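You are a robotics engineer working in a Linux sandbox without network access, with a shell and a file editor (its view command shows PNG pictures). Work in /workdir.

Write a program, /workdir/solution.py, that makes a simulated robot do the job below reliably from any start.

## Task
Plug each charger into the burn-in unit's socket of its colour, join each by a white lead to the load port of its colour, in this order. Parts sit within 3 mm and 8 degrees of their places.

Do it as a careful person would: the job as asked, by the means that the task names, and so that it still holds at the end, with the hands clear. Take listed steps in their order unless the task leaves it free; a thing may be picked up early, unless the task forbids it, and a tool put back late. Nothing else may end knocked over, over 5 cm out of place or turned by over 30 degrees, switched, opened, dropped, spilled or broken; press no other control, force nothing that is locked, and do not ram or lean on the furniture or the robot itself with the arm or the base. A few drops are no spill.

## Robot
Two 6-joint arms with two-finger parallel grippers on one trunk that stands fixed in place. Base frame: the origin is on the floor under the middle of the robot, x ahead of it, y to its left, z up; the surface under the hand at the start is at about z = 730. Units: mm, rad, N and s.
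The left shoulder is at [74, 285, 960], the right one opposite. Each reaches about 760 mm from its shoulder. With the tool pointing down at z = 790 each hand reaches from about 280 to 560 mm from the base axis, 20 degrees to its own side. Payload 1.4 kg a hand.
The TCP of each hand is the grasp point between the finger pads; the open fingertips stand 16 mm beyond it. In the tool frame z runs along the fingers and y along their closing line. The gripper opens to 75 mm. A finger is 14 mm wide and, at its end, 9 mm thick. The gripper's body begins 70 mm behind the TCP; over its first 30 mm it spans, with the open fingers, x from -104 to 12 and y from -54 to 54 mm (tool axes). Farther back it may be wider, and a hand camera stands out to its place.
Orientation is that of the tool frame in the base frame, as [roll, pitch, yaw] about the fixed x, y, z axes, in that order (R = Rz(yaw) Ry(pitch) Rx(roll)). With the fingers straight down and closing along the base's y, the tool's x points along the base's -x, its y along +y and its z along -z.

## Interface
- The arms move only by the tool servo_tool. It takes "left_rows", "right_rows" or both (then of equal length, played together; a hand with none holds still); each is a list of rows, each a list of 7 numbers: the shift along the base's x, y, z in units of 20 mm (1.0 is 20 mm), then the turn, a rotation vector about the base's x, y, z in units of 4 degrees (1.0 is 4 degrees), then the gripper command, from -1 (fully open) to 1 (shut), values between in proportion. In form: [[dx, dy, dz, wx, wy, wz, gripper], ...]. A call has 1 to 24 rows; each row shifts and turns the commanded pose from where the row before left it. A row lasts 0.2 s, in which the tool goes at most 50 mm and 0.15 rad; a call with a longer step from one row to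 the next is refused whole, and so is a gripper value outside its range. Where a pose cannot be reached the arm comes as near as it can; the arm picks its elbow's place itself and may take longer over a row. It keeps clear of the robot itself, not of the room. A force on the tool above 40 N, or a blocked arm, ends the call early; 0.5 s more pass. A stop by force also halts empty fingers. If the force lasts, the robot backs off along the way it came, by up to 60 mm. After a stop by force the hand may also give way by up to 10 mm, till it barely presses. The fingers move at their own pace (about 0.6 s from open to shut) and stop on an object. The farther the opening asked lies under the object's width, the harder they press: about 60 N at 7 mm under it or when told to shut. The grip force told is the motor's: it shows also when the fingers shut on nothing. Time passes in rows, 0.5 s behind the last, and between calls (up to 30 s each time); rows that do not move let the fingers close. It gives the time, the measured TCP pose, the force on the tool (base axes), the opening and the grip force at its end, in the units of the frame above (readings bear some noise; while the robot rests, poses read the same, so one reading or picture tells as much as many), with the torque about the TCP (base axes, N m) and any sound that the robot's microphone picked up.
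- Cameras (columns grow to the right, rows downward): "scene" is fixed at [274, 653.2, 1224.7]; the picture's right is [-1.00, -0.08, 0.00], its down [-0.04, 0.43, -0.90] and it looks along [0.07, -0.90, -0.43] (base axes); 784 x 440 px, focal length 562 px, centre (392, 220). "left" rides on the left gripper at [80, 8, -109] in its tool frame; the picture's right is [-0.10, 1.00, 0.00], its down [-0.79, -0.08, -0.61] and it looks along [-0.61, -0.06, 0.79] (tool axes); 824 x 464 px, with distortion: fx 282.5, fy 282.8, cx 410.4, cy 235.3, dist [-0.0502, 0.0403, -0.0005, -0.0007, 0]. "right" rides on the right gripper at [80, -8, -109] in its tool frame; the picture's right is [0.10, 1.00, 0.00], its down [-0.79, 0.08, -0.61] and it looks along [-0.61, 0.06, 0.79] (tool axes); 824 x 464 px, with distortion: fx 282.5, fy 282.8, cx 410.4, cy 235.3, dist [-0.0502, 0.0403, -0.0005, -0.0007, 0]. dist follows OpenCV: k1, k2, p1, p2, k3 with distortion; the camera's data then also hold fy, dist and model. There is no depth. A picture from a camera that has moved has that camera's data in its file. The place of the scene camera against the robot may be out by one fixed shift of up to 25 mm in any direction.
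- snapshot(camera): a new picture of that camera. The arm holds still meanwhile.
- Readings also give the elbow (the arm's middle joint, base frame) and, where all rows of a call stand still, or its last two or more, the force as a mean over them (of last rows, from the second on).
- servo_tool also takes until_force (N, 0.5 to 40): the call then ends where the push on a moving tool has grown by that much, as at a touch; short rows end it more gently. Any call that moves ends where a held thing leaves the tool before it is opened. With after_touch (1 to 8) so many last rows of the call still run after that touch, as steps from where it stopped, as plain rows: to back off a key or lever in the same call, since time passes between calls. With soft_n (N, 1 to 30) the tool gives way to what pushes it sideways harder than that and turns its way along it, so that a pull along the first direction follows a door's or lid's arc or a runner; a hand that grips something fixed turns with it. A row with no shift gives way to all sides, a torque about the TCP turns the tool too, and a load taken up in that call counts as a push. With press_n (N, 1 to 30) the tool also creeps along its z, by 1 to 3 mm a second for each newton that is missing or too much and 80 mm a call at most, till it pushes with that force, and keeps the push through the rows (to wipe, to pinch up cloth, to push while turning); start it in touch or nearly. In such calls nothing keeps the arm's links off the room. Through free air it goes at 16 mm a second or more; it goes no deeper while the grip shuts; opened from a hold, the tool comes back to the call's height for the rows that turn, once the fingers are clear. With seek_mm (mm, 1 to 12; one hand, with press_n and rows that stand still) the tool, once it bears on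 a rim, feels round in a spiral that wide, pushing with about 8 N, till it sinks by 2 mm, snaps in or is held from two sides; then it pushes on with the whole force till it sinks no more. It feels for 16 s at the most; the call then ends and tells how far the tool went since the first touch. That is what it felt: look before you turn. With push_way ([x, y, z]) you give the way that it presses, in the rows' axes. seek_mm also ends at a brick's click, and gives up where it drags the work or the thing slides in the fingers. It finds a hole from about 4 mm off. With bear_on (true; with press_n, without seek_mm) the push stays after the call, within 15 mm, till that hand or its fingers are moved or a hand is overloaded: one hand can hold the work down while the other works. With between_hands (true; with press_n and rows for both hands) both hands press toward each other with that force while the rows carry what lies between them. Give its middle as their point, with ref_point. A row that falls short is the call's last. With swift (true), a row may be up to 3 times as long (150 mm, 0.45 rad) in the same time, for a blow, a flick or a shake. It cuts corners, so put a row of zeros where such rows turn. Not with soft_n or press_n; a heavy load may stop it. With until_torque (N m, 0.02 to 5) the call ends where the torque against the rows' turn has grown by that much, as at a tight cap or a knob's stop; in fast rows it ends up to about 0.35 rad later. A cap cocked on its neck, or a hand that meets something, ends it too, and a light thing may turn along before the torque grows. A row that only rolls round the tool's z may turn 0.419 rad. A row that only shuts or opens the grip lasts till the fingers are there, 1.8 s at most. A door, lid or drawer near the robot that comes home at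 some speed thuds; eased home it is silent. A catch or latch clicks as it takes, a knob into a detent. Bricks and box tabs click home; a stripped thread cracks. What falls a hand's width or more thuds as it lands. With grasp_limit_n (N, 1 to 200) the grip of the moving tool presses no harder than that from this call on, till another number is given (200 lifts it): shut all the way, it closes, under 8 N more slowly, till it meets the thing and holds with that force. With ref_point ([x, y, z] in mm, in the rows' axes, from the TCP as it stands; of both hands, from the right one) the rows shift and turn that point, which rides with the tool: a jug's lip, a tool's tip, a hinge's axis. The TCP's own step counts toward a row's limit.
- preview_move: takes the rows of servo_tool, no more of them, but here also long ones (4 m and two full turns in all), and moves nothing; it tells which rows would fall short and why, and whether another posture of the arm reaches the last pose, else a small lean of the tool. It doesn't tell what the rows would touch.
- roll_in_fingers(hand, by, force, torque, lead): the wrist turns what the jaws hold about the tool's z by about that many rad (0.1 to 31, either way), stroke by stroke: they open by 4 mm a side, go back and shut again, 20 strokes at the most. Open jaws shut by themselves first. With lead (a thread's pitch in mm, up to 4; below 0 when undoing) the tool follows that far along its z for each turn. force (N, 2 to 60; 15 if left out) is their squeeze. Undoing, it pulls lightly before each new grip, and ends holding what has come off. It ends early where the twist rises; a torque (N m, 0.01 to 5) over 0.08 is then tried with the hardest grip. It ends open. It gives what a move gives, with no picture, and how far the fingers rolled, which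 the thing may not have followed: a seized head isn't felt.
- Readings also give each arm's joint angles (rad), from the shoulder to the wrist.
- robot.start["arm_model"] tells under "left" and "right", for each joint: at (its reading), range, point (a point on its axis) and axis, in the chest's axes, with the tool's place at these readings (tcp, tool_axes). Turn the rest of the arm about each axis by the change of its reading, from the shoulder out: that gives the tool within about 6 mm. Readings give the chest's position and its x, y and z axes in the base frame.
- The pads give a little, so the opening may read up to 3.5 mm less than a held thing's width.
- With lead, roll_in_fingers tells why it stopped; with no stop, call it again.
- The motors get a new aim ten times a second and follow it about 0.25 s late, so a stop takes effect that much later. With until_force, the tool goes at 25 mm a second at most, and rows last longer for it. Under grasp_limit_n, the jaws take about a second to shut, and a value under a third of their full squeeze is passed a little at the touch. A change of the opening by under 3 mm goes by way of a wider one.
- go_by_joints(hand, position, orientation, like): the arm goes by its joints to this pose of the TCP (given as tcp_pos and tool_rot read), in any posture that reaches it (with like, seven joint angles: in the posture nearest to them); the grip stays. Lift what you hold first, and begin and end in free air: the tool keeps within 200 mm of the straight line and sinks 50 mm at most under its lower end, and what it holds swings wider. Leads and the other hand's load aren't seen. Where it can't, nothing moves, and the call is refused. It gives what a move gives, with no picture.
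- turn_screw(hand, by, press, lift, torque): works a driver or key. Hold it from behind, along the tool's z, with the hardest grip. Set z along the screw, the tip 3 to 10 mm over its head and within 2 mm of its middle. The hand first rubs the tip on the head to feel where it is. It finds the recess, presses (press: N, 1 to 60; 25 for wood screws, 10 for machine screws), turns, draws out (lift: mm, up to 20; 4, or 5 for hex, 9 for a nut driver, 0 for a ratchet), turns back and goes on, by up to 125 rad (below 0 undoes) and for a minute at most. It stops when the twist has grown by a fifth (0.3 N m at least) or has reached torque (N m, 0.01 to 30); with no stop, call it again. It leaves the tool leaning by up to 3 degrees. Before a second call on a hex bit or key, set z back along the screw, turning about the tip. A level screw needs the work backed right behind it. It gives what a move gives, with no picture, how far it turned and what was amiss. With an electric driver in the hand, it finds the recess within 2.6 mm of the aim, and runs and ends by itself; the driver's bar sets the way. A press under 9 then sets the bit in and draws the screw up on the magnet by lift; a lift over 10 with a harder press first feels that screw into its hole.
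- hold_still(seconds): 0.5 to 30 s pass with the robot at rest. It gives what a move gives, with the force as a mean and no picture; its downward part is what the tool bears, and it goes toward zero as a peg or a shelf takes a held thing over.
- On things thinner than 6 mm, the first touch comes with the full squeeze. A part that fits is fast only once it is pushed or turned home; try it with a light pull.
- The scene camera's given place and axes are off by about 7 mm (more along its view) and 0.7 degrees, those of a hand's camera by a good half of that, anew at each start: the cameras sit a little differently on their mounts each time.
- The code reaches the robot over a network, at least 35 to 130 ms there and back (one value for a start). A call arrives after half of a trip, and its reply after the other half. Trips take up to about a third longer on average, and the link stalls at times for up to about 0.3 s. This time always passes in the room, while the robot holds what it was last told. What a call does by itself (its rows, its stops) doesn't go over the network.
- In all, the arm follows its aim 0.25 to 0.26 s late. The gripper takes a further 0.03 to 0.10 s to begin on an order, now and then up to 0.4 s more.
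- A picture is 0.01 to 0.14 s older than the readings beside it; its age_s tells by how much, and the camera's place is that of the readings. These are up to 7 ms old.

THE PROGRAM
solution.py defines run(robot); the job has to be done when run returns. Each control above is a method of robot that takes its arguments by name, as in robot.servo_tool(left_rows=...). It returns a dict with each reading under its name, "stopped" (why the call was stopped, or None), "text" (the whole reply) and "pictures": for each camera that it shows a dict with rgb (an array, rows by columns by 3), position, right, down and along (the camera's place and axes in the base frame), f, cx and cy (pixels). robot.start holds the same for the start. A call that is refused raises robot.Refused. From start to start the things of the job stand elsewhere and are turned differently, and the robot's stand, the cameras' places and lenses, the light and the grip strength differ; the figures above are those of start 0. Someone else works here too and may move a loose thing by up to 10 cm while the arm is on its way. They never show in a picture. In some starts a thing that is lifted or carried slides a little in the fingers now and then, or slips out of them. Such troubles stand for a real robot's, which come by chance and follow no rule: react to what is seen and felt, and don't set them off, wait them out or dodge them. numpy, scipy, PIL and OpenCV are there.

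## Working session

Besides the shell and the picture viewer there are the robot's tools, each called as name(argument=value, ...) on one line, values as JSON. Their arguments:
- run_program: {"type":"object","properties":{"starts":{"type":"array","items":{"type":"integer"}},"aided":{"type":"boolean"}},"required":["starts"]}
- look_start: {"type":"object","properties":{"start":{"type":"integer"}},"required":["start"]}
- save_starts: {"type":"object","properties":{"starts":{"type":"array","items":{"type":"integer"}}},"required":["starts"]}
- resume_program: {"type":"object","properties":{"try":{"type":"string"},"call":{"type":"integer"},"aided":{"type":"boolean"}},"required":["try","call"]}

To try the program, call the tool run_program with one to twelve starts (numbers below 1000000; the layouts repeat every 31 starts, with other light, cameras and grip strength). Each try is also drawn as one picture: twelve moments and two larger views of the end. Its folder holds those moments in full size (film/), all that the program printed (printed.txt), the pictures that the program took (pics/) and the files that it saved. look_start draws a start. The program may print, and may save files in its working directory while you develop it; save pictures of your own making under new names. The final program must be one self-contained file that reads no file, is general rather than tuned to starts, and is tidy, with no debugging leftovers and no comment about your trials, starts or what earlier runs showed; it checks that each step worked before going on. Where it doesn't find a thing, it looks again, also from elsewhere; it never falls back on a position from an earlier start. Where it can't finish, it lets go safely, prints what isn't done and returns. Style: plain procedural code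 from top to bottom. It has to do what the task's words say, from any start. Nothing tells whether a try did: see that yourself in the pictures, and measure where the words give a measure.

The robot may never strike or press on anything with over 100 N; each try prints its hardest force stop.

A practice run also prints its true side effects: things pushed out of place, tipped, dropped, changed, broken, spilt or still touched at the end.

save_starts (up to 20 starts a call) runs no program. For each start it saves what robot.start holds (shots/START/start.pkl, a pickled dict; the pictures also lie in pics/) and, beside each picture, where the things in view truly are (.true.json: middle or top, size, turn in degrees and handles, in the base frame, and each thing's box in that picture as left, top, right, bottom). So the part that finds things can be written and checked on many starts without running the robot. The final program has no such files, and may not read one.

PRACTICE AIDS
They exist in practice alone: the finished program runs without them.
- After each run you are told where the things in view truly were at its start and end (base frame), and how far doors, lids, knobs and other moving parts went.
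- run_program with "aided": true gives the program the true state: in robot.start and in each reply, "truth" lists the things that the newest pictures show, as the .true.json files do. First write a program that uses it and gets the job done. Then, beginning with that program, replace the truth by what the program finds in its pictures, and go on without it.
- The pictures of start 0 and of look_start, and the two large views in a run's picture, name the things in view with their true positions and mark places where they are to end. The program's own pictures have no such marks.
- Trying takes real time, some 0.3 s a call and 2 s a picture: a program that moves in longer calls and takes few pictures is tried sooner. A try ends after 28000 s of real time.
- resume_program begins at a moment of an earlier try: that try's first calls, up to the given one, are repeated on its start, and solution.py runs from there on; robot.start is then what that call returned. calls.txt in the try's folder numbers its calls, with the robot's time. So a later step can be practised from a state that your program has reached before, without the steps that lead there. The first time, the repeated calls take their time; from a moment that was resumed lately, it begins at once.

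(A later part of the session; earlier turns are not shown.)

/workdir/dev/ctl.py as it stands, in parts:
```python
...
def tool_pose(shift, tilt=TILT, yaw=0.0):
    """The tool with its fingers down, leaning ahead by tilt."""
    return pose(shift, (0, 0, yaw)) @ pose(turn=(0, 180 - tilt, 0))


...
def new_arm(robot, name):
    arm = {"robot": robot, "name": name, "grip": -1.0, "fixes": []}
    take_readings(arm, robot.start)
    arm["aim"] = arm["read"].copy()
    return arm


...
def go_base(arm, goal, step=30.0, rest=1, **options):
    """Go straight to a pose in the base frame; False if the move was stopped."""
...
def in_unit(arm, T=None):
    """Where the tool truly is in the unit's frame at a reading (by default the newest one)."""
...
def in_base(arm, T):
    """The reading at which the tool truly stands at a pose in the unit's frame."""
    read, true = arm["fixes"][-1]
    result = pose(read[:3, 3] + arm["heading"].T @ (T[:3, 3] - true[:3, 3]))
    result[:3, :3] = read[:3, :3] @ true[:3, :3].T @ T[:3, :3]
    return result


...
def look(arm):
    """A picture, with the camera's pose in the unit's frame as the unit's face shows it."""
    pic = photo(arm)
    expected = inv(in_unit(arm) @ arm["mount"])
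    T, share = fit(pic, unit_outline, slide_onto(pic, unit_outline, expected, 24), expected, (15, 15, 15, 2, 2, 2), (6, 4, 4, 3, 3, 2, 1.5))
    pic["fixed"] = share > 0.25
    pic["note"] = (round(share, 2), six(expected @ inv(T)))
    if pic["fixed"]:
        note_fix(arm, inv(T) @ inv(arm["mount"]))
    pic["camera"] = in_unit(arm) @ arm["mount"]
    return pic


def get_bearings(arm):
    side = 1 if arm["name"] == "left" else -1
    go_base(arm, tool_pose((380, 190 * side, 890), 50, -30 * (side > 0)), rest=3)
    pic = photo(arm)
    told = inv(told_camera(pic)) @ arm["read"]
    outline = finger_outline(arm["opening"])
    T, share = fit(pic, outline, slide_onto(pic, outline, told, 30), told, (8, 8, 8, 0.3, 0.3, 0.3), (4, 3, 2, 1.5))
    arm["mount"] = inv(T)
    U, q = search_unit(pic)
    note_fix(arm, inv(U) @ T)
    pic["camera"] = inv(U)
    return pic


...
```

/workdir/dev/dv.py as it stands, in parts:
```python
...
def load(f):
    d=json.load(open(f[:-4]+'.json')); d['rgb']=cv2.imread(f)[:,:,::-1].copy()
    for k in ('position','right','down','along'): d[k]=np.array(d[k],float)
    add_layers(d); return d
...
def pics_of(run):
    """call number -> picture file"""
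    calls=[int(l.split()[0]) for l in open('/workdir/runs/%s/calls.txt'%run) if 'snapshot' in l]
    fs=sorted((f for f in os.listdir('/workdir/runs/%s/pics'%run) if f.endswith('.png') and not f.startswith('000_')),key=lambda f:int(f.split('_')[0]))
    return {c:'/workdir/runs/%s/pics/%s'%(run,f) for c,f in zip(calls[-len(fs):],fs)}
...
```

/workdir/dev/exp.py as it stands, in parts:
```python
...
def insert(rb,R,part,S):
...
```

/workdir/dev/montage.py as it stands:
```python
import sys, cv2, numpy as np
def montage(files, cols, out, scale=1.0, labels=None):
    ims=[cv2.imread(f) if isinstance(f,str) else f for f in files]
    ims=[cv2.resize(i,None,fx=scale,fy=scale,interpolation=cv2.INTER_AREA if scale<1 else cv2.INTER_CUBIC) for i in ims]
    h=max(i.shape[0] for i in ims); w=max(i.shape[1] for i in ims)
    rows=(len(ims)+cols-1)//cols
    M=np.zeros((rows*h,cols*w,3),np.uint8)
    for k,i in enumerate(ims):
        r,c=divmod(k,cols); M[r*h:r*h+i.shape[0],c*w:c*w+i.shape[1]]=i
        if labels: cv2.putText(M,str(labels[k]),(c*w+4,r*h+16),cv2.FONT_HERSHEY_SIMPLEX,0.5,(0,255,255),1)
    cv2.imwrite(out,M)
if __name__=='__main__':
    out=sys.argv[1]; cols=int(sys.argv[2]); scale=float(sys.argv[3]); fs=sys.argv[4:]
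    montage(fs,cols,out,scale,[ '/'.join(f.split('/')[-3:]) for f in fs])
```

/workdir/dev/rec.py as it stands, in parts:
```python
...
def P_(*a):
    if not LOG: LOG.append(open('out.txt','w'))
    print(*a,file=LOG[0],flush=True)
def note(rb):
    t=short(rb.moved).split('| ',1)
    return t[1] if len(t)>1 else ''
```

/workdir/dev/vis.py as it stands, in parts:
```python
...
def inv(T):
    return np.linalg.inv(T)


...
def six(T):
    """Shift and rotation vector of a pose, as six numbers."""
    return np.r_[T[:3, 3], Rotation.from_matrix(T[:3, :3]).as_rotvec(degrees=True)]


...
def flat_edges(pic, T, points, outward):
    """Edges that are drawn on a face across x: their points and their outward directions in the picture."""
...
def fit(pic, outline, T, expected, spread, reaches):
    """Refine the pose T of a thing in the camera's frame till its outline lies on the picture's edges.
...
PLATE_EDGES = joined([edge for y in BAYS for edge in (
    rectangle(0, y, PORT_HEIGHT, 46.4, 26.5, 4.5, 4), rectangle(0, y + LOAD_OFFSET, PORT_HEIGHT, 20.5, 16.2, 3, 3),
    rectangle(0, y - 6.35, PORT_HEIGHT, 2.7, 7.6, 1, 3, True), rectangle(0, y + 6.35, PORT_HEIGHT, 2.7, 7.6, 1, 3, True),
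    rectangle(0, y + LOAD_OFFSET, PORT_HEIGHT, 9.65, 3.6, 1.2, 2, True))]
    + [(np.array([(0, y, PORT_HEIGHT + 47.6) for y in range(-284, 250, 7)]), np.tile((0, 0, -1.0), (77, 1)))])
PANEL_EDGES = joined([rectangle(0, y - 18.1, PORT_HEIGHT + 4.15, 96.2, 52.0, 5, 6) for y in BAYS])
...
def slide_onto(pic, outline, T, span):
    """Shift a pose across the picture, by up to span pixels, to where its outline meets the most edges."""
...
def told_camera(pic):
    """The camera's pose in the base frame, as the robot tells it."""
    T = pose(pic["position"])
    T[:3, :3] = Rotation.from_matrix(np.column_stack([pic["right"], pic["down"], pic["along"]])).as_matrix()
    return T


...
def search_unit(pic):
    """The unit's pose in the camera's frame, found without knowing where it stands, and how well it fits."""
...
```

View /workdir/dev/m.png

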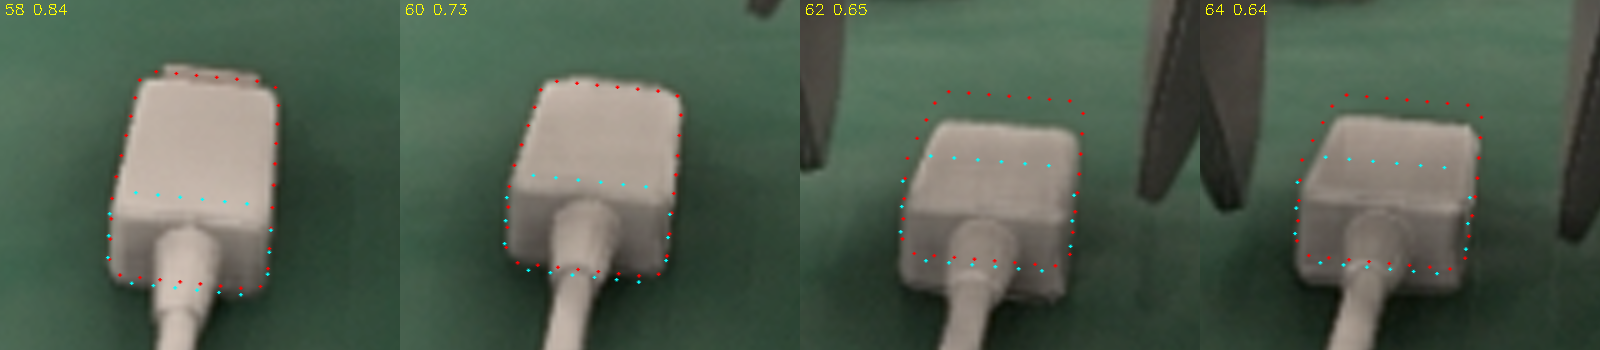

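```bash
cd /workdir; cat > dev/t7.py <<'E'
import sys; sys.path.insert(0,'dev')
from dv import *
import vis
F=pics_of('012_start6')
prev=None
NT=77
def only_plates(pic,T): return [("white", *flat_edges(pic, T, PLATE_EDGES[0][:-NT],PLATE_EDGES[1][:-NT]))]
def only_panels(pic,T): return [("bright", *flat_edges(pic, T, *PANEL_EDGES))]
def no_top(pic,T): return only_plates(pic,T)+only_panels(pic,T)
for n,f in list(F.items())[:36]:
    pic=load(f); C=told_camera(pic)
    if prev is None: U,q=search_unit(pic)
    else:
        E=inv(C)@prev; U,q=fit(pic,unit_outline,slide_onto(pic,unit_outline,E,24),E,(15,15,15,2,2,2),(6,4,4,3,3,2,1.5))
    prev=C@U
    alt=[six(C@fit(pic,o,U,U,(15,15,15,3,3,3),(3,2,2,1.5,1.5))[0])[4] for o in (only_plates,only_panels,no_top)]
    if n<20 or n>50: print(n,'%.2f'%q,inv(U)[:3,3].round(0),six(prev),np.array(alt))
E
python dev/t7.py
```

```text
3 1.00 [-330.  -89.  174.] [ 568.93 -117.19  713.89   -1.45    1.79   -0.82] [2.29 2.07 2.15]
5 0.94 [-208.  -62.  108.] [ 568.57 -113.83  719.55   -1.42    1.79   -0.75] [2.1  1.81 1.89]
7 0.80 [-212.  -64.   80.] [ 568.71 -111.04  719.47   -1.39    1.74   -0.53] [1.83 1.78 1.86]
9 0.69 [-214.  -64.   61.] [ 568.45 -109.77  719.45   -1.4     2.26   -0.43] [2.37 1.99 2.15]
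11 0.66 [-215.  -64.   54.] [ 568.57 -109.59  719.75   -1.34    2.57   -0.45] [2.51 1.84 2.11]
13 0.66 [-215.  -64.   52.] [ 568.43 -109.71  719.77   -1.34    2.92   -0.46] [2.71 2.09 2.31]
16 0.75 [-212.  -62.   82.] [ 568.54 -110.74  720.57   -1.35    1.96   -0.49] [1.95 1.84 1.93]
18 0.82 [-208.  -11.   83.] [ 569.42 -111.1   721.31   -1.62    1.65   -0.65] [1.92 1.74 1.76]
52 0.83 [-183.  -10.   70.] [ 572.03 -112.28  723.46   -1.51    1.46   -0.98] [1.21 1.44 1.46]
55 0.91 [-190.   -7.   97.] [ 569.45 -111.1   722.62   -1.47    1.68   -0.71] [1.7  1.76 1.74]
58 0.84 [-313.   11.  103.] [ 570.52 -114.88  721.82   -1.84    1.85   -0.53] [2.21 2.06 2.28]
60 0.73 [-316.    9.   80.] [ 571.18 -115.52  720.8    -1.92    1.66   -0.62] [2.11 1.46 1.83]
62 0.65 [-316.    8.   57.] [ 571.5  -115.87  720.53   -1.93    2.33   -0.71] [2.73 2.08 2.38]
64 0.64 [-315.    7.   52.] [ 571.43 -115.39  720.5    -1.89    2.61   -0.71] [2.85 1.87 2.33]
67 0.78 [-314.    8.   80.] [ 571.19 -114.95  721.42   -1.87    2.06   -0.58] [2.37 1.64 1.97]
69 0.88 [-238.  -10.   85.] [ 570.47 -114.27  720.73   -1.63    1.81   -0.77] [2.28 1.77 1.95]
71 0.86 [-218.  -10.   72.] [ 571.07 -113.71  721.27   -1.58    1.83   -0.81] [1.85 1.88 1.8 ]
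73 0.84 [-215.   -8.   73.] [ 572.33 -114.41  722.01   -1.59    1.55   -1.02] [1.96 1.39 1.54]
75 0.84 [-215.  -10.   74.] [ 572.8  -114.79  722.61   -1.59    1.39   -1.1 ] [1.72 1.28 1.43]
77 0.86 [-214.  -14.   74.] [ 572.63 -114.23  722.72   -1.55    1.46   -1.  ] [2.04 1.35 1.55]
```

```bash
cd /workdir; python - <<'E'
import sys; sys.path.insert(0,'dev')
from dv import *
F=pics_of('012_start6'); G=pics_of('012_start0')
k=[n for n in G if 100<n<125]; print(k)
montage([cv2.imread(f)[::-1,::-1].copy() for f in (F[108],G[[n for n in G if n>108][0]])],2,'dev/m.png')
for s in (0,1,6,9):
    t=json.load(open(glob.glob('shots/%d/**/*left*.true.json'%s,recursive=True)[0]))['things']
    print(s,[(x['name'],x.get('centre'),x.get('size')) for x in t if not any(w in x['name'] for w in ('charger','plug','lead'))])
E
```

```text
[102, 104, 106, 109, 111, 113, 115, 117, 119, 121, 124]
0 []
1 []
6 []
9 []
```

View /workdir/dev/m.png

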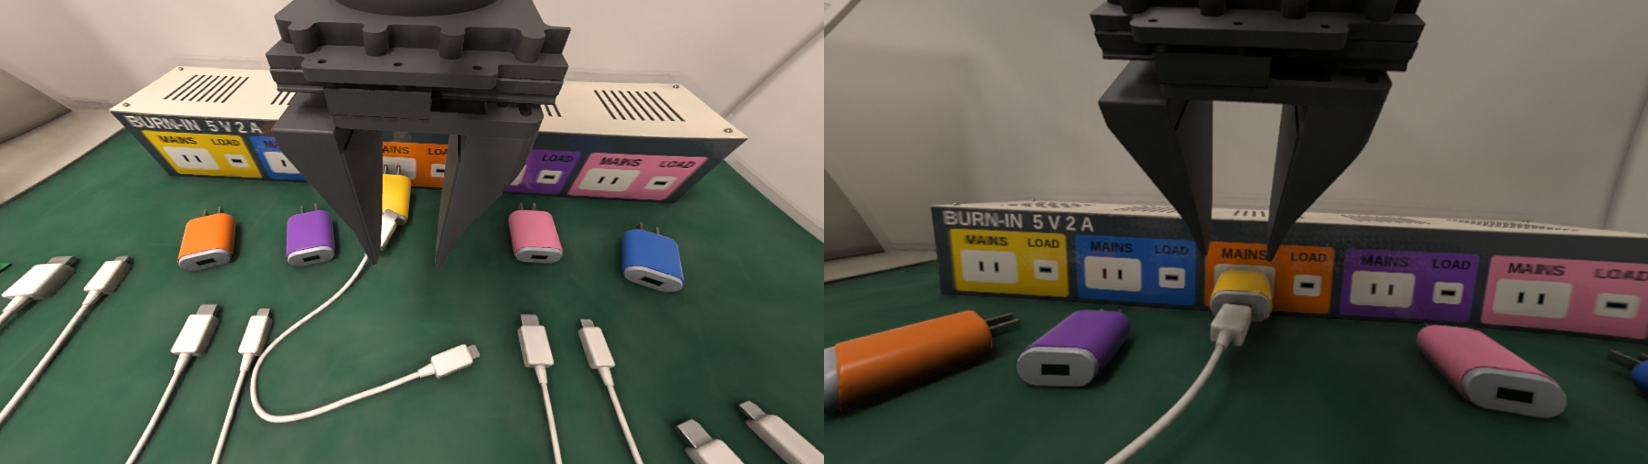

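```bash
cd /workdir; head -11 runs/012_start0/out.txt | cut -c1-420; python - <<'E'
import pickle
s,log=pickle.load(open('runs/012_start0/log.pkl','rb'))
p=[l for l in log if l[0]=='preview_move']
print(p[0][2]); print(p[1][2])
m=s['arm_model']['right']; print(m['range'])
E
python - <<'E'
import re
s=open('dev/ctl.py').read()
s=s.replace("""expected, (15, 15, 15, 2, 2, 2), (6, 4, 4, 3, 3, 2, 1.5))""","""expected, (15, 15, 15, 2, 2 if inv(expected)[2, 3] > 95 else 0.05, 2), (6, 4, 4, 3, 3, 2, 1.5))""")
s=s.replace("tool_pose((380, 190 * side, 890), 50, -30 * (side > 0))","tool_pose((380, 40 if side > 0 else -190, 890), 50, -15 * (side > 0))")
open('dev/ctl.py','w').write(s)
E
cat > dev/exp.py <<'E'

def keep(pic): return {k:v for k,v in pic.items() if k!='layers'}
def work(rb):
    arms={h:new_arm(rb,h) for h in ('left','right')}
    L,R=arms['left'],arms['right']
    go_base(L,tool_pose((300,330,970),0))
    out=[keep(get_bearings(R))]
    R['grip']=1
    for x,y,z,t in [(310,y,830,0) for y in (-380,-260,-140,-20,100)]+[(320,y,900,15) for y in (0,-170,-340)]:
        go_base(R,tool_pose((x,y,z),t),rest=2); pic=look(R); P_(y,t,pic['note'],note(rb)); out.append(keep(pic))
    go_base(R,tool_pose((300,-330,970),0))
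    out.append(keep(get_bearings(L))); pic=look(L); P_('left',pic['note'],six(L['mount']),six(R['mount']),note(rb))
    L['grip']=1
    go_base(L,tool_pose((310,170,830),0),rest=2); pic=look(L); P_(pic['note'],note(rb)); out.append(keep(pic))
    P_('origin',in_base(R,in_unit(R))[:3,3]-R['heading'].T@in_unit(R)[:3,3],L['read'][:3,3]-L['heading'].T@in_unit(L)[:3,3])
    pickle.dump(out,open('views.pkl','wb'))
E
cat dev/vis.py dev/ctl.py dev/rec.py dev/exp.py > solution.py
```

```text
340 750 40 every row is in reach
300 750 40 right hand would fall short: row 1 (row 1: the arm would meet the robot's body; short by 44.0 mm and 0.035 rad; no clear posture reaches the last pose from here; it does with the tool turned by [0.14, -0.192, 0.122] rad about the base axes)
300 750 20 right hand would fall short: row 1 (row 1: the arm would meet the robot's body; short by 10.0 mm and 0.035 rad; no clear posture reaches the last pose from here; it does with the tool turned by [-0.175, 0.192, -0.07] rad about the base axes)
300 810 20 every row is in reach
300 810 0 every row is in reach
270 750 0 every row is in reach
270 810 0 every row is in reach
340 810 40 every row is in reach
370 810 40 every row is in reach
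300 850 0 every row is in reach
340 850 20 every row is in reach
{'stopped': None, 'text': 'every row is in reach', 'every row is in reach': '', 'truth': [{'name': 'yellow charger', 'centre': [513.0, -128.0, 740.0], 'size': [38.0, 20.0, 60.0], 'yaw': -67.0, 'tilt': 90, 'foot_top_z': [730.0, 750.0]}, {'name': 'blue charger', 'centre': [503.0, -332.0, 740.0], 'size': [38.0, 20.0, 60.0], 'yaw': -87.0, 'tilt': 90, 'foot_top_z': [730.0, 750.0]}, {'name': 'orange charger', 'centre': [493.0, 44.0, 740.0], 'size': [38.0, 20.0, 60.0], 'yaw': -122.0, 'tilt': 90, 'foot_top_z': [730.0, 750.0]}, {'name': 'purple charger', 'centre': [507.0, -26.0, 740.0], 'size': [38.0, 20.0, 60.0], 'yaw': -87.0, 'tilt': 90, 'foot_top_z': [730.0, 750.0]}, {'name': 'pink charger', 'centre': [516.0, -240.0, 740.0], 'size': [38.0, 20.0, 60.0], 'yaw': -94.0, 'tilt': 90, 'foot_top_z': [730.0, 750.0]}, {'name': 'white lead', 'centre': [381.0, 133.0, 733.0], 'corners': [[340.0, 151.0, 732.0], [337.0, 118.0, 732.0], [438.0, 106.0, 735.0], [442.0, 148.0, 735.0]], 'top_z': 735.0}, {'name': 'wide usb plug', 'centre': [463.0, 146.0, 735.0], 'size': [17.0, 11.0, 45.0], 'yaw': -96.0, 'tilt': 90, 'foot_top_z': [730.0, 741.0]}, {'name': 'narrow usb plug', 'centre': [457.0, 104.0, 735.0], 'size': [13.0, 10.0, 42.0], 'yaw': -96.0, 'tilt': 90, 'foot_top_z': [730.0, 740.0]}, {'name': 'white lead', 'centre': [312.0, -32.0, 733.0], 'corners': [[360.0, 9.0, 735.0], [267.0, -34.0, 732.0], [279.0, -65.0, 732.0], [375.0, -30.0, 735.0]], 'top_z': 735.0}, {'name': 'wide usb plug', 'centre': [379.0, 16.0, 735.0], 'size': [17.0, 11.0, 45.0], 'yaw': -69.0, 'tilt': 90, 'foot_top_z': [730.0, 741.0]}, {'name': 'narrow usb plug', 'centre': [393.0, -24.0, 735.0], 'size': [13.0, 10.0, 42.0], 'yaw': -69.0, 'tilt': 90, 'foot_top_z': [730.0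, 740.0]}, {'name': 'white lead', 'centre': [319.0, -143.0, 733.0], 'corners': [[279.0, -122.0, 732.0], [274.0, -155.0, 732.0], [374.0, -172.0, 735.0], [381.0, -131.0, 735.0]], 'top_z': 735.0}, {'name': 'wide usb plug', 'centre': [401.0, -134.0, 735.0], 'size': [17.0, 11.0, 45.0], 'yaw': -99.0, 'tilt': 90, 'foot_top_z': [730.0, 741.0]}, {'name': 'narrow usb plug', 'centre': [393.0, -175.0, 735.0], 'size': [13.0, 10.0, 42.0], 'yaw': -99.0, 'tilt': 90, 'foot_top_z': [730.0, 740.0]}, {'name': 'white lead', 'centre': [317.0, -255.0, 733.0], 'corners': [[373.0, -224.0, 735.0], [273.0, -247.0, 732.0], [277.0, -280.0, 733.0], [378.0, -267.0, 736.0]], 'top_z': 736.0}, {'name': 'wide usb plug', 'centre': [393.0, -220.0, 735.0], 'size': [17.0, 11.0, 45.0], 'yaw': -81.0, 'tilt': 90, 'foot_top_z': [730.0, 741.0]}], 'pictures': {}}
{'stopped': None, 'text': "right hand would fall short: row 1 (row 1: the arm would meet the robot's body; short by 44.0 mm and 0.035 rad; no clear posture reaches the last pose from here; it does with the tool turned by [0.14, -0.192, 0.122] rad about the base axes)", 'right hand would fall short': "row 1 (row 1: the arm would meet the robot's body; short by 44.0 mm and 0.035 rad; no clear posture reaches the last pose from here; it does with the tool turned by [0.14, -0.192, 0.122] rad about the base axes)", 'truth': [{'name': 'yellow charger', 'centre': [513.0, -128.0, 740.0], 'size': [38.0, 20.0, 60.0], 'yaw': -67.0, 'tilt': 90, 'foot_top_z': [730.0, 750.0]}, {'name': 'blue charger', 'centre': [503.0, -332.0, 740.0], 'size': [38.0, 20.0, 60.0], 'yaw': -87.0, 'tilt': 90, 'foot_top_z': [730.0, 750.0]}, {'name': 'orange charger', 'centre': [493.0, 44.0, 740.0], 'size': [38.0, 20.0, 60.0], 'yaw': -122.0, 'tilt': 90, 'foot_top_z': [730.0, 750.0]}, {'name':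 'purple charger', 'centre': [507.0, -26.0, 740.0], 'size': [38.0, 20.0, 60.0], 'yaw': -87.0, 'tilt': 90, 'foot_top_z': [730.0, 750.0]}, {'name': 'pink charger', 'centre': [516.0, -240.0, 740.0], 'size': [38.0, 20.0, 60.0], 'yaw': -94.0, 'tilt': 90, 'foot_top_z': [730.0, 750.0]}, {'name': 'white lead', 'centre': [381.0, 133.0, 733.0], 'corners': [[340.0, 151.0, 732.0], [337.0, 118.0, 732.0], [438.0, 106.0, 735.0], [442.0, 148.0, 735.0]], 'top_z': 735.0}, {'name': 'wide usb plug', 'centre': [463.0, 146.0, 735.0], 'size': [17.0, 11.0, 45.0], 'yaw': -96.0, 'tilt': 90, 'foot_top_z': [730.0, 741.0]}, {'name': 'narrow usb plug', 'centre': [457.0, 104.0, 735.0], 'size': [13.0, 10.0, 42.0], 'yaw': -96.0, 'tilt': 90, 'foot_top_z': [730.0, 740.0]}, {'name': 'white lead', 'centre': [312.0, -32.0, 733.0], 'corners': [[360.0, 9.0, 735.0], [267.0, -34.0, 732.0], [279.0, -65.0, 732.0], [375.0, -30.0, 735.0]], 'top_z': 735.0}, {'name': 'wide usb plug', 'centre': [379.0, 16.0, 735.0], 'size': [17.0, 11.0, 45.0], 'yaw': -69.0, 'tilt': 90, 'foot_top_z': [730.0, 741.0]}, {'name': 'narrow usb plug', 'centre': [393.0, -24.0, 735.0], 'size': [13.0, 10.0, 42.0], 'yaw': -69.0, 'tilt': 90, 'foot_top_z': [730.0, 740.0]}, {'name': 'white lead', 'centre': [319.0, -143.0, 733.0], 'corners': [[279.0, -122.0, 732.0], [274.0, -155.0, 732.0], [374.0, -172.0, 735.0], [381.0, -131.0, 735.0]], 'top_z': 735.0}, {'name': 'wide usb plug', 'centre': [401.0, -134.0, 735.0], 'size': [17.0, 11.0, 45.0], 'yaw': -99.0, 'tilt': 90, 'foot_top_z': [730.0, 741.0]}, {'name': 'narrow usb plug', 'centre': [393.0, -175.0, 735.0], 'size': [13.0, 10.0, 42.0], 'yaw': -99.0, 'tilt': 90, 'foot_top_z': [730.0, 740.0]}, {'name': 'white lead', 'centre': [317.0, -255.0, 733.0], 'corners': [[373.0, -224.0, 735.0], [273.0, -247.0, 732.0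], [277.0, -280.0, 733.0], [378.0, -267.0, 736.0]], 'top_z': 736.0}, {'name': 'wide usb plug', 'centre': [393.0, -220.0, 735.0], 'size': [17.0, 11.0, 45.0], 'yaw': -81.0, 'tilt': 90, 'foot_top_z': [730.0, 741.0]}], 'pictures': {}}
[[-2.58309, 3.01942], [-1.53589, 2.05949], [0.0, 0.0], [0.03491, 3.05433], [-1.53589, 1.53589], [0.03491, 3.10669], [-2.05949, 2.05949]]
```

run_program(starts=[2,3,4,5,7,8,9,10,11,12], aided=true)

```text
start 2: the program ran to its end; ended at 37 s after 25 calls; force stops 0; side effects: none; picture: runs/013_start2/film.png
truly, at the start (base frame, mm): yellow charger middle [491.0, -94.0, 740.0], turned -83.0 degrees; blue charger middle [518.0, -328.0, 740.0], turned -100.0 degrees; orange charger middle [496.0, 70.0, 740.0], turned -112.0 degrees; purple charger middle [491.0, -32.0, 740.0], turned -88.0 degrees; pink charger middle [506.0, -230.0, 740.0], turned -67.0 degrees; white lead middle [333.0, 80.0, 733.0]; wide usb plug middle [416.0, 79.0, 735.0], turned -106.0 degrees; narrow usb plug middle [403.0, 39.0, 735.0], turned -106.0 degrees; white lead middle [334.0, -54.0, 733.0]; wide usb plug middle [405.0, -11.0, 735.0], turned -74.0 degrees; narrow usb plug middle [415.0, -52.0, 735.0], turned -74.0 degrees; white lead middle [327.0, -145.0, 733.0]; wide usb plug middle [398.0, -104.0, 735.0], turned -76.0 degrees; narrow usb plug middle [408.0, -145.0, 735.0], turned -76.0 degrees; white lead middle [319.0, -241.0, 733.0]; wide usb plug middle [392.0, -202.0, 735.0], turned -77.0 degrees
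truly, at the end (base frame, mm): yellow charger middle [491.0, -94.0, 740.0], turned -83.0 degrees; blue charger middle [518.0, -328.0, 740.0], turned -100.0 degrees; orange charger middle [496.0, 70.0, 740.0], turned -112.0 degrees; purple charger middle [491.0, -32.0, 740.0], turned -88.0 degrees; pink charger middle [506.0, -230.0, 740.0], turned -67.0 degrees; white lead middle [333.0, 80.0, 733.0]; wide usb plug middle [416.0, 79.0, 735.0], turned -106.0 degrees; narrow usb plug middle [403.0, 39.0, 735.0], turned -106.0 degrees; white lead middle [334.0, -54.0, 733.0]; wide usb plug middle [405.0, -11.0, 735.0], turned -74.0 degrees; narrow usb plug middle [415.0, -52.0, 735.0], turned -74.0 degrees; white lead middle [327.0, -145.0, 733.0]; wide usb plug middle [398.0, -104.0, 735.0], turned -76.0 degrees; narrow usb plug middle [408.0, -145.0, 735.0], turned -76.0 degrees; white lead middle [319.0, -241.0, 733.0]; wide usb plug middle [392.0, -202.0, 735.0], turned -77.0 degrees

start 3: the program ran to its end; ended at 37 s after 25 calls; force stops 0; side effects: none; picture: runs/013_start3/film.png
truly, at the start (base frame, mm): yellow charger middle [486.0, -138.0, 740.0], turned -99.0 degrees; blue charger middle [500.0, -321.0, 740.0], turned -51.0 degrees; orange charger middle [488.0, 66.0, 740.0], turned -92.0 degrees; purple charger middle [497.0, -58.0, 740.0], turned -119.0 degrees; pink charger middle [522.0, -251.0, 740.0], turned -91.0 degrees; white lead middle [336.0, 95.0, 733.0]; wide usb plug middle [409.0, 135.0, 735.0], turned -76.0 degrees; narrow usb plug middle [417.0, 93.0, 735.0], turned -76.0 degrees; white lead middle [342.0, -22.0, 733.0]; wide usb plug middle [421.0, 0.0, 735.0], turned -89.0 degrees; narrow usb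 plug middle [420.0, -42.0, 735.0], turned -89.0 degrees; white lead middle [310.0, -124.0, 733.0]; wide usb plug middle [391.0, -113.0, 735.0], turned -97.0 degrees; narrow usb plug middle [385.0, -154.0, 735.0], turned -97.0 degrees; white lead middle [332.0, -227.0, 733.0]; wide usb plug middle [410.0, -201.0, 735.0], turned -87.0 degrees
truly, at the end (base frame, mm): yellow charger middle [486.0, -138.0, 740.0], turned -99.0 degrees; blue charger middle [500.0, -321.0, 740.0], turned -51.0 degrees; orange charger middle [488.0, 66.0, 740.0], turned -92.0 degrees; purple charger middle [497.0, -58.0, 740.0], turned -119.0 degrees; pink charger middle [522.0, -251.0, 740.0], turned -91.0 degrees; white lead middle [336.0, 95.0, 733.0]; wide usb plug middle [409.0, 135.0, 735.0], turned -76.0 degrees; narrow usb plug middle [417.0, 93.0, 735.0], turned -76.0 degrees; white lead middle [342.0, -22.0, 733.0]; wide usb plug middle [421.0, 0.0, 735.0], turned -89.0 degrees; narrow usb plug middle [420.0, -42.0, 735.0], turned -89.0 degrees; white lead middle [310.0, -124.0, 733.0]; wide usb plug middle [391.0, -113.0, 735.0], turned -97.0 degrees; narrow usb plug middle [385.0, -154.0, 735.0], turned -97.0 degrees; white lead middle [332.0, -227.0, 733.0]; wide usb plug middle [410.0, -201.0, 735.0], turned -87.0 degrees

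start 4: the program ran to its end; ended at 36 s after 25 calls; force stops 0; side effects: none; picture: runs/013_start4/film.png
truly, at the start (base frame, mm): yellow charger middle [446.0, -225.0, 740.0], turned -106.0 degrees; blue charger middle [454.0, -414.0, 740.0], turned -77.0 degrees; orange charger middle [468.0, -42.0, 740.0], turned -98.0 degrees; purple charger middle [441.0, -133.0, 740.0], turned -90.0 degrees; pink charger middle [466.0, -336.0, 740.0], turned -112.0 degrees; white lead middle [261.0, -81.0, 733.0]; wide usb plug middle [317.0, -21.0, 735.0], turned -59.0 degrees; narrow usb plug middle [338.0, -58.0, 735.0], turned -59.0 degrees; white lead middle [240.0, -169.0, 733.0]; wide usb plug middle [309.0, -124.0, 735.0], turned -72.0 degrees; narrow usb plug middle [321.0, -164.0, 735.0], turned -72.0 degrees; white lead middle [292.0, -276.0, 732.0]; wide usb plug middle [358.0, -231.0, 735.0], turned -65.0 degrees; narrow usb plug middle [375.0, -269.0, 735.0], turned -65.0 degrees; white lead middle [248.0, -354.0, 733.0]; wide usb plug middle [311.0, -301.0, 735.0], turned -65.0 degrees
truly, at the end (base frame, mm): yellow charger middle [446.0, -225.0, 740.0], turned -106.0 degrees; blue charger middle [454.0, -414.0, 740.0], turned -77.0 degrees; orange charger middle [468.0, -42.0, 740.0], turned -98.0 degrees; purple charger middle [441.0, -133.0, 740.0], turned -90.0 degrees; pink charger middle [466.0, -336.0, 740.0], turned -112.0 degrees; white lead middle [261.0, -81.0, 733.0]; wide usb plug middle [317.0, -21.0, 735.0], turned -59.0 degrees; narrow usb plug middle [338.0, -58.0, 735.0], turned -59.0 degrees; white lead middle [240.0, -169.0, 733.0]; wide usb plug middle [309.0, -124.0, 735.0], turned -72.0 degrees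; narrow usb plug middle [321.0, -164.0, 735.0], turned -72.0 degrees; white lead middle [292.0, -276.0, 732.0]; wide usb plug middle [358.0, -231.0, 735.0], turned -65.0 degrees; narrow usb plug middle [375.0, -269.0, 735.0], turned -65.0 degrees; white lead middle [248.0, -354.0, 733.0]; wide usb plug middle [311.0, -301.0, 735.0], turned -65.0 degrees

start 5: the program ran to its end; ended at 38 s after 25 calls; force stops 0; side effects: none; picture: runs/013_start5/film.png
truly, at the start (base frame, mm): yellow charger middle [506.0, -188.0, 740.0], turned -78.0 degrees; blue charger middle [517.0, -358.0, 740.0], turned -100.0 degrees; orange charger middle [518.0, 20.0, 740.0], turned -75.0 degrees; purple charger middle [497.0, -74.0, 740.0], turned -94.0 degrees; pink charger middle [487.0, -293.0, 740.0], turned -75.0 degrees; white lead middle [323.0, 16.0, 733.0]; wide usb plug middle [399.0, 48.0, 735.0], turned -82.0 degrees; narrow usb plug middle [403.0, 6.0, 735.0], turned -82.0 degrees; white lead middle [276.0, -105.0, 733.0]; wide usb plug middle [354.0, -80.0, 735.0], turned -87.0 degrees; narrow usb plug middle [355.0, -122.0, 735.0], turned -87.0 degrees; white lead middle [314.0, -221.0, 733.0]; wide usb plug middle [388.0, -185.0, 735.0], turned -79.0 degrees; narrow usb plug middle [395.0, -226.0, 735.0], turned -79.0 degrees; white lead middle [299.0, -312.0, 733.0]; wide usb plug middle [373.0, -276.0, 735.0], turned -79.0 degrees
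truly, at the end (base frame, mm): yellow charger middle [506.0, -188.0, 740.0], turned -78.0 degrees; blue charger middle [517.0, -358.0, 740.0], turned -100.0 degrees; orange charger middle [518.0, 20.0, 740.0], turned -75.0 degrees; purple charger middle [497.0, -74.0, 740.0], turned -94.0 degrees; pink charger middle [487.0, -293.0, 740.0], turned -75.0 degrees; white lead middle [323.0, 16.0, 733.0]; wide usb plug middle [399.0, 48.0, 735.0], turned -82.0 degrees; narrow usb plug middle [403.0, 6.0, 735.0], turned -82.0 degrees; white lead middle [276.0, -105.0, 733.0]; wide usb plug middle [354.0, -80.0, 735.0], turned -87.0 degrees; narrow usb plug middle [355.0, -122.0, 735.0], turned -87.0 degrees; white lead middle [314.0, -221.0, 733.0]; wide usb plug middle [388.0, -185.0, 735.0], turned -79.0 degrees; narrow usb plug middle [395.0, -226.0, 735.0], turned -79.0 degrees; white lead middle [299.0, -312.0, 733.0]; wide usb plug middle [373.0, -276.0, 735.0], turned -79.0 degrees

start 7: the program ran to its end; ended at 38 s after 25 calls; force stops 0; side effects: none; picture: runs/013_start7/film.png
truly, at the start (base frame, mm): yellow charger middle [449.0, -198.0, 740.0], turned -92.0 degrees; blue charger middle [440.0, -400.0, 740.0], turned -98.0 degrees; orange charger middle [465.0, -21.0, 740.0], turned -84.0 degrees; purple charger middle [465.0, -114.0, 740.0], turned -74.0 degrees; pink charger middle [459.0, -332.0, 740.0], turned -89.0 degrees; white lead middle [270.0, -54.0, 733.0]; wide usb plug middle [329.0, 3.0, 735.0], turned -61.0 degrees; narrow usb plug middle [349.0, -34.0, 735.0], turned -61.0 degrees; white lead middle [265.0, -137.0, 733.0]; wide usb plug middle [343.0, -110.0, 735.0], turned -86.0 degrees; narrow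 usb plug middle [344.0, -152.0, 735.0], turned -86.0 degrees; white lead middle [256.0, -200.0, 733.0]; wide usb plug middle [337.0, -213.0, 735.0], turned -114.0 degrees; narrow usb plug middle [319.0, -251.0, 735.0], turned -114.0 degrees; white lead middle [279.0, -328.0, 733.0]; wide usb plug middle [361.0, -319.0, 735.0], turned -99.0 degrees
truly, at the end (base frame, mm): yellow charger middle [449.0, -198.0, 740.0], turned -92.0 degrees; blue charger middle [440.0, -400.0, 740.0], turned -98.0 degrees; orange charger middle [465.0, -21.0, 740.0], turned -84.0 degrees; purple charger middle [465.0, -114.0, 740.0], turned -74.0 degrees; pink charger middle [459.0, -332.0, 740.0], turned -89.0 degrees; white lead middle [270.0, -54.0, 733.0]; wide usb plug middle [329.0, 3.0, 735.0], turned -61.0 degrees; narrow usb plug middle [349.0, -34.0, 735.0], turned -61.0 degrees; white lead middle [265.0, -137.0, 733.0]; wide usb plug middle [343.0, -110.0, 735.0], turned -86.0 degrees; narrow usb plug middle [344.0, -152.0, 735.0], turned -86.0 degrees; white lead middle [256.0, -200.0, 733.0]; wide usb plug middle [337.0, -213.0, 735.0], turned -114.0 degrees; narrow usb plug middle [319.0, -251.0, 735.0], turned -114.0 degrees; white lead middle [279.0, -328.0, 733.0]; wide usb plug middle [361.0, -319.0, 735.0], turned -99.0 degrees

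start 8: the program ran to its end; ended at 38 s after 25 calls; force stops 0; side effects: none; picture: runs/013_start8/film.png
truly, at the start (base frame, mm): yellow charger middle [519.0, -125.0, 740.0], turned -88.0 degrees; blue charger middle [515.0, -296.0, 740.0], turned -90.0 degrees; orange charger middle [519.0, 50.0, 740.0], turned -94.0 degrees; purple charger middle [506.0, -34.0, 740.0], turned -74.0 degrees; pink charger middle [517.0, -233.0, 740.0], turned -103.0 degrees; white lead middle [422.0, 140.0, 733.0]; wide usb plug middle [501.0, 161.0, 735.0], turned -91.0 degrees; narrow usb plug middle [499.0, 119.0, 735.0], turned -91.0 degrees; white lead middle [314.0, 3.0, 733.0]; wide usb plug middle [392.0, 29.0, 735.0], turned -87.0 degrees; narrow usb plug middle [393.0, -13.0, 735.0], turned -87.0 degrees; white lead middle [333.0, -114.0, 733.0]; wide usb plug middle [414.0, -99.0, 735.0], turned -94.0 degrees; narrow usb plug middle [409.0, -141.0, 735.0], turned -94.0 degrees; white lead middle [307.0, -238.0, 733.0]; wide usb plug middle [385.0, -213.0, 735.0], turned -87.0 degrees
truly, at the end (base frame, mm): yellow charger middle [519.0, -125.0, 740.0], turned -88.0 degrees; blue charger middle [515.0, -296.0, 740.0], turned -90.0 degrees; orange charger middle [519.0, 50.0, 740.0], turned -94.0 degrees; purple charger middle [506.0, -34.0, 740.0], turned -74.0 degrees; pink charger middle [517.0, -233.0, 740.0], turned -103.0 degrees; white lead middle [422.0, 140.0, 733.0]; wide usb plug middle [501.0, 161.0, 735.0], turned -91.0 degrees; narrow usb plug middle [499.0, 119.0, 735.0], turned -91.0 degrees; white lead middle [314.0, 3.0, 733.0]; wide usb plug middle [392.0, 29.0, 735.0], turned -87.0 degrees; narrow usb plug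 middle [393.0, -13.0, 735.0], turned -87.0 degrees; white lead middle [333.0, -114.0, 733.0]; wide usb plug middle [414.0, -99.0, 735.0], turned -94.0 degrees; narrow usb plug middle [409.0, -141.0, 735.0], turned -94.0 degrees; white lead middle [307.0, -238.0, 733.0]; wide usb plug middle [385.0, -213.0, 735.0], turned -87.0 degrees

start 9: the program ran to its end; ended at 39 s after 25 calls; force stops 0; side effects: none; picture: runs/013_start9/film.png
truly, at the start (base frame, mm): yellow charger middle [493.0, -97.0, 740.0], turned -85.0 degrees; blue charger middle [514.0, -324.0, 740.0], turned -74.0 degrees; orange charger middle [480.0, 41.0, 740.0], turned -91.0 degrees; purple charger middle [492.0, -29.0, 740.0], turned -89.0 degrees; pink charger middle [491.0, -232.0, 740.0], turned -80.0 degrees; white lead middle [253.0, 69.0, 733.0]; wide usb plug middle [336.0, 70.0, 735.0], turned -104.0 degrees; narrow usb plug middle [324.0, 30.0, 735.0], turned -104.0 degrees; white lead middle [301.0, -71.0, 733.0]; wide usb plug middle [369.0, -25.0, 735.0], turned -71.0 degrees; narrow usb plug middle [382.0, -65.0, 735.0], turned -71.0 degrees; white lead middle [322.0, -154.0, 733.0]; wide usb plug middle [402.0, -132.0, 735.0], turned -90.0 degrees; narrow usb plug middle [401.0, -175.0, 735.0], turned -90.0 degrees; white lead middle [314.0, -286.0, 733.0]; wide usb plug middle [379.0, -235.0, 735.0], turned -67.0 degrees
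truly, at the end (base frame, mm): yellow charger middle [493.0, -97.0, 740.0], turned -85.0 degrees; blue charger middle [514.0, -324.0, 740.0], turned -74.0 degrees; orange charger middle [480.0, 41.0, 740.0], turned -91.0 degrees; purple charger middle [492.0, -29.0, 740.0], turned -89.0 degrees; pink charger middle [491.0, -232.0, 740.0], turned -80.0 degrees; white lead middle [253.0, 69.0, 733.0]; wide usb plug middle [336.0, 70.0, 735.0], turned -104.0 degrees; narrow usb plug middle [324.0, 30.0, 735.0], turned -104.0 degrees; white lead middle [301.0, -71.0, 733.0]; wide usb plug middle [369.0, -25.0, 735.0], turned -71.0 degrees; narrow usb plug middle [382.0, -65.0, 735.0], turned -71.0 degrees; white lead middle [322.0, -154.0, 733.0]; wide usb plug middle [402.0, -132.0, 735.0], turned -90.0 degrees; narrow usb plug middle [401.0, -175.0, 735.0], turned -90.0 degrees; white lead middle [314.0, -286.0, 733.0]; wide usb plug middle [379.0, -235.0, 735.0], turned -67.0 degrees

start 10: the program ran to its end; ended at 36 s after 25 calls; force stops 0; side effects: none; picture: runs/013_start10/film.png
truly, at the start (base frame, mm): yellow charger middle [494.0, -233.0, 740.0], turned -115.0 degrees; blue charger middle [522.0, -446.0, 740.0], turned -96.0 degrees; orange charger middle [514.0, -63.0, 740.0], turned -98.0 degrees; purple charger middle [500.0, -154.0, 740.0], turned -66.0 degrees; pink charger middle [510.0, -382.0, 740.0], turned -82.0 degrees; white lead middle [407.0, 62.0, 733.0]; wide usb plug middle [488.0, 51.0, 735.0], turned -113.0 degrees; narrow usb plug middle [471.0, 13.0, 735.0], turned -113.0 degrees; white lead middle [340.0, -16.0, 733.0]; wide usb plug middle [420.0, -36.0, 735.0], turned -119.0 degrees; narrow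 usb plug middle [398.0, -72.0, 735.0], turned -119.0 degrees; white lead middle [299.0, -197.0, 733.0]; wide usb plug middle [380.0, -181.0, 735.0], turned -94.0 degrees; narrow usb plug middle [376.0, -223.0, 735.0], turned -94.0 degrees; white lead middle [349.0, -322.0, 733.0]; wide usb plug middle [431.0, -320.0, 735.0], turned -104.0 degrees
truly, at the end (base frame, mm): yellow charger middle [494.0, -233.0, 740.0], turned -115.0 degrees; blue charger middle [522.0, -446.0, 740.0], turned -96.0 degrees; orange charger middle [514.0, -63.0, 740.0], turned -98.0 degrees; purple charger middle [500.0, -154.0, 740.0], turned -66.0 degrees; pink charger middle [510.0, -382.0, 740.0], turned -82.0 degrees; white lead middle [407.0, 62.0, 733.0]; wide usb plug middle [488.0, 51.0, 735.0], turned -113.0 degrees; narrow usb plug middle [471.0, 13.0, 735.0], turned -113.0 degrees; white lead middle [340.0, -16.0, 733.0]; wide usb plug middle [420.0, -36.0, 735.0], turned -119.0 degrees; narrow usb plug middle [398.0, -72.0, 735.0], turned -119.0 degrees; white lead middle [299.0, -197.0, 733.0]; wide usb plug middle [380.0, -181.0, 735.0], turned -94.0 degrees; narrow usb plug middle [376.0, -223.0, 735.0], turned -94.0 degrees; white lead middle [349.0, -322.0, 733.0]; wide usb plug middle [431.0, -320.0, 735.0], turned -104.0 degrees

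start 11: the program ran to its end; ended at 40 s after 25 calls; force stops 0; side effects: none; picture: runs/013_start11/film.png
truly, at the start (base frame, mm): yellow charger middle [502.0, -148.0, 740.0], turned -103.0 degrees; blue charger middle [498.0, -313.0, 740.0], turned -80.0 degrees; orange charger middle [505.0, 57.0, 740.0], turned -108.0 degrees; purple charger middle [500.0, -46.0, 740.0], turned -106.0 degrees; pink charger middle [512.0, -235.0, 740.0], turned -96.0 degrees; white lead middle [297.0, 87.0, 733.0]; wide usb plug middle [375.0, 114.0, 735.0], turned -87.0 degrees; narrow usb plug middle [376.0, 71.0, 735.0], turned -87.0 degrees; white lead middle [309.0, -15.0, 733.0]; wide usb plug middle [390.0, 15.0, 735.0], turned -77.0 degrees; narrow usb plug middle [384.0, -27.0, 735.0], turned -84.0 degrees; white lead middle [328.0, -103.0, 733.0]; wide usb plug middle [405.0, -125.0, 735.0], turned -118.0 degrees; narrow usb plug middle [386.0, -161.0, 735.0], turned -122.0 degrees; white lead middle [356.0, -215.0, 733.0]; wide usb plug middle [436.0, -232.0, 735.0], turned -117.0 degrees
truly, at the end (base frame, mm): yellow charger middle [502.0, -148.0, 740.0], turned -103.0 degrees; blue charger middle [498.0, -313.0, 740.0], turned -80.0 degrees; orange charger middle [505.0, 57.0, 740.0], turned -108.0 degrees; purple charger middle [500.0, -46.0, 740.0], turned -106.0 degrees; pink charger middle [512.0, -235.0, 740.0], turned -96.0 degrees; white lead middle [297.0, 87.0, 733.0]; wide usb plug middle [375.0, 114.0, 735.0], turned -87.0 degrees; narrow usb plug middle [376.0, 71.0, 735.0], turned -87.0 degrees; white lead middle [309.0, -15.0, 733.0]; wide usb plug middle [390.0, 15.0, 735.0], turned -77.0 degrees; narrow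 usb plug middle [384.0, -27.0, 735.0], turned -84.0 degrees; white lead middle [328.0, -103.0, 733.0]; wide usb plug middle [405.0, -125.0, 735.0], turned -118.0 degrees; narrow usb plug middle [386.0, -161.0, 735.0], turned -122.0 degrees; white lead middle [356.0, -215.0, 733.0]; wide usb plug middle [436.0, -232.0, 735.0], turned -117.0 degrees

start 12: the program ran to its end; ended at 41 s after 25 calls; force stops 0; side effects: none; picture: runs/013_start12/film.png
truly, at the start (base frame, mm): yellow charger middle [519.0, -155.0, 740.0], turned -100.0 degrees; blue charger middle [511.0, -340.0, 740.0], turned -121.0 degrees; orange charger middle [487.0, 69.0, 740.0], turned -104.0 degrees; purple charger middle [483.0, -83.0, 740.0], turned -87.0 degrees; pink charger middle [517.0, -242.0, 740.0], turned -100.0 degrees; white lead middle [305.0, 85.0, 733.0]; wide usb plug middle [379.0, 121.0, 735.0], turned -80.0 degrees; narrow usb plug middle [386.0, 79.0, 735.0], turned -80.0 degrees; white lead middle [295.0, -24.0, 733.0]; wide usb plug middle [376.0, -15.0, 735.0], turned -99.0 degrees; narrow usb plug middle [369.0, -56.0, 735.0], turned -99.0 degrees; white lead middle [326.0, -106.0, 733.0]; wide usb plug middle [408.0, -107.0, 735.0], turned -106.0 degrees; narrow usb plug middle [396.0, -147.0, 735.0], turned -106.0 degrees; white lead middle [328.0, -195.0, 733.0]; wide usb plug middle [410.0, -193.0, 735.0], turned -104.0 degrees
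truly, at the end (base frame, mm): yellow charger middle [519.0, -155.0, 740.0], turned -100.0 degrees; blue charger middle [511.0, -340.0, 740.0], turned -121.0 degrees; orange charger middle [487.0, 69.0, 740.0], turned -104.0 degrees; purple charger middle [483.0, -83.0, 740.0], turned -87.0 degrees; pink charger middle [517.0, -242.0, 740.0], turned -100.0 degrees; white lead middle [305.0, 85.0, 733.0]; wide usb plug middle [379.0, 121.0, 735.0], turned -80.0 degrees; narrow usb plug middle [386.0, 79.0, 735.0], turned -80.0 degrees; white lead middle [295.0, -24.0, 733.0]; wide usb plug middle [376.0, -15.0, 735.0], turned -99.0 degrees; narrow usb plug middle [369.0, -56.0, 735.0], turned -99.0 degrees; white lead middle [326.0, -106.0, 733.0]; wide usb plug middle [408.0, -107.0, 735.0], turned -106.0 degrees; narrow usb plug middle [396.0, -147.0, 735.0], turned -106.0 degrees; white lead middle [328.0, -195.0, 733.0]; wide usb plug middle [410.0, -193.0, 735.0], turned -104.0 degrees
```

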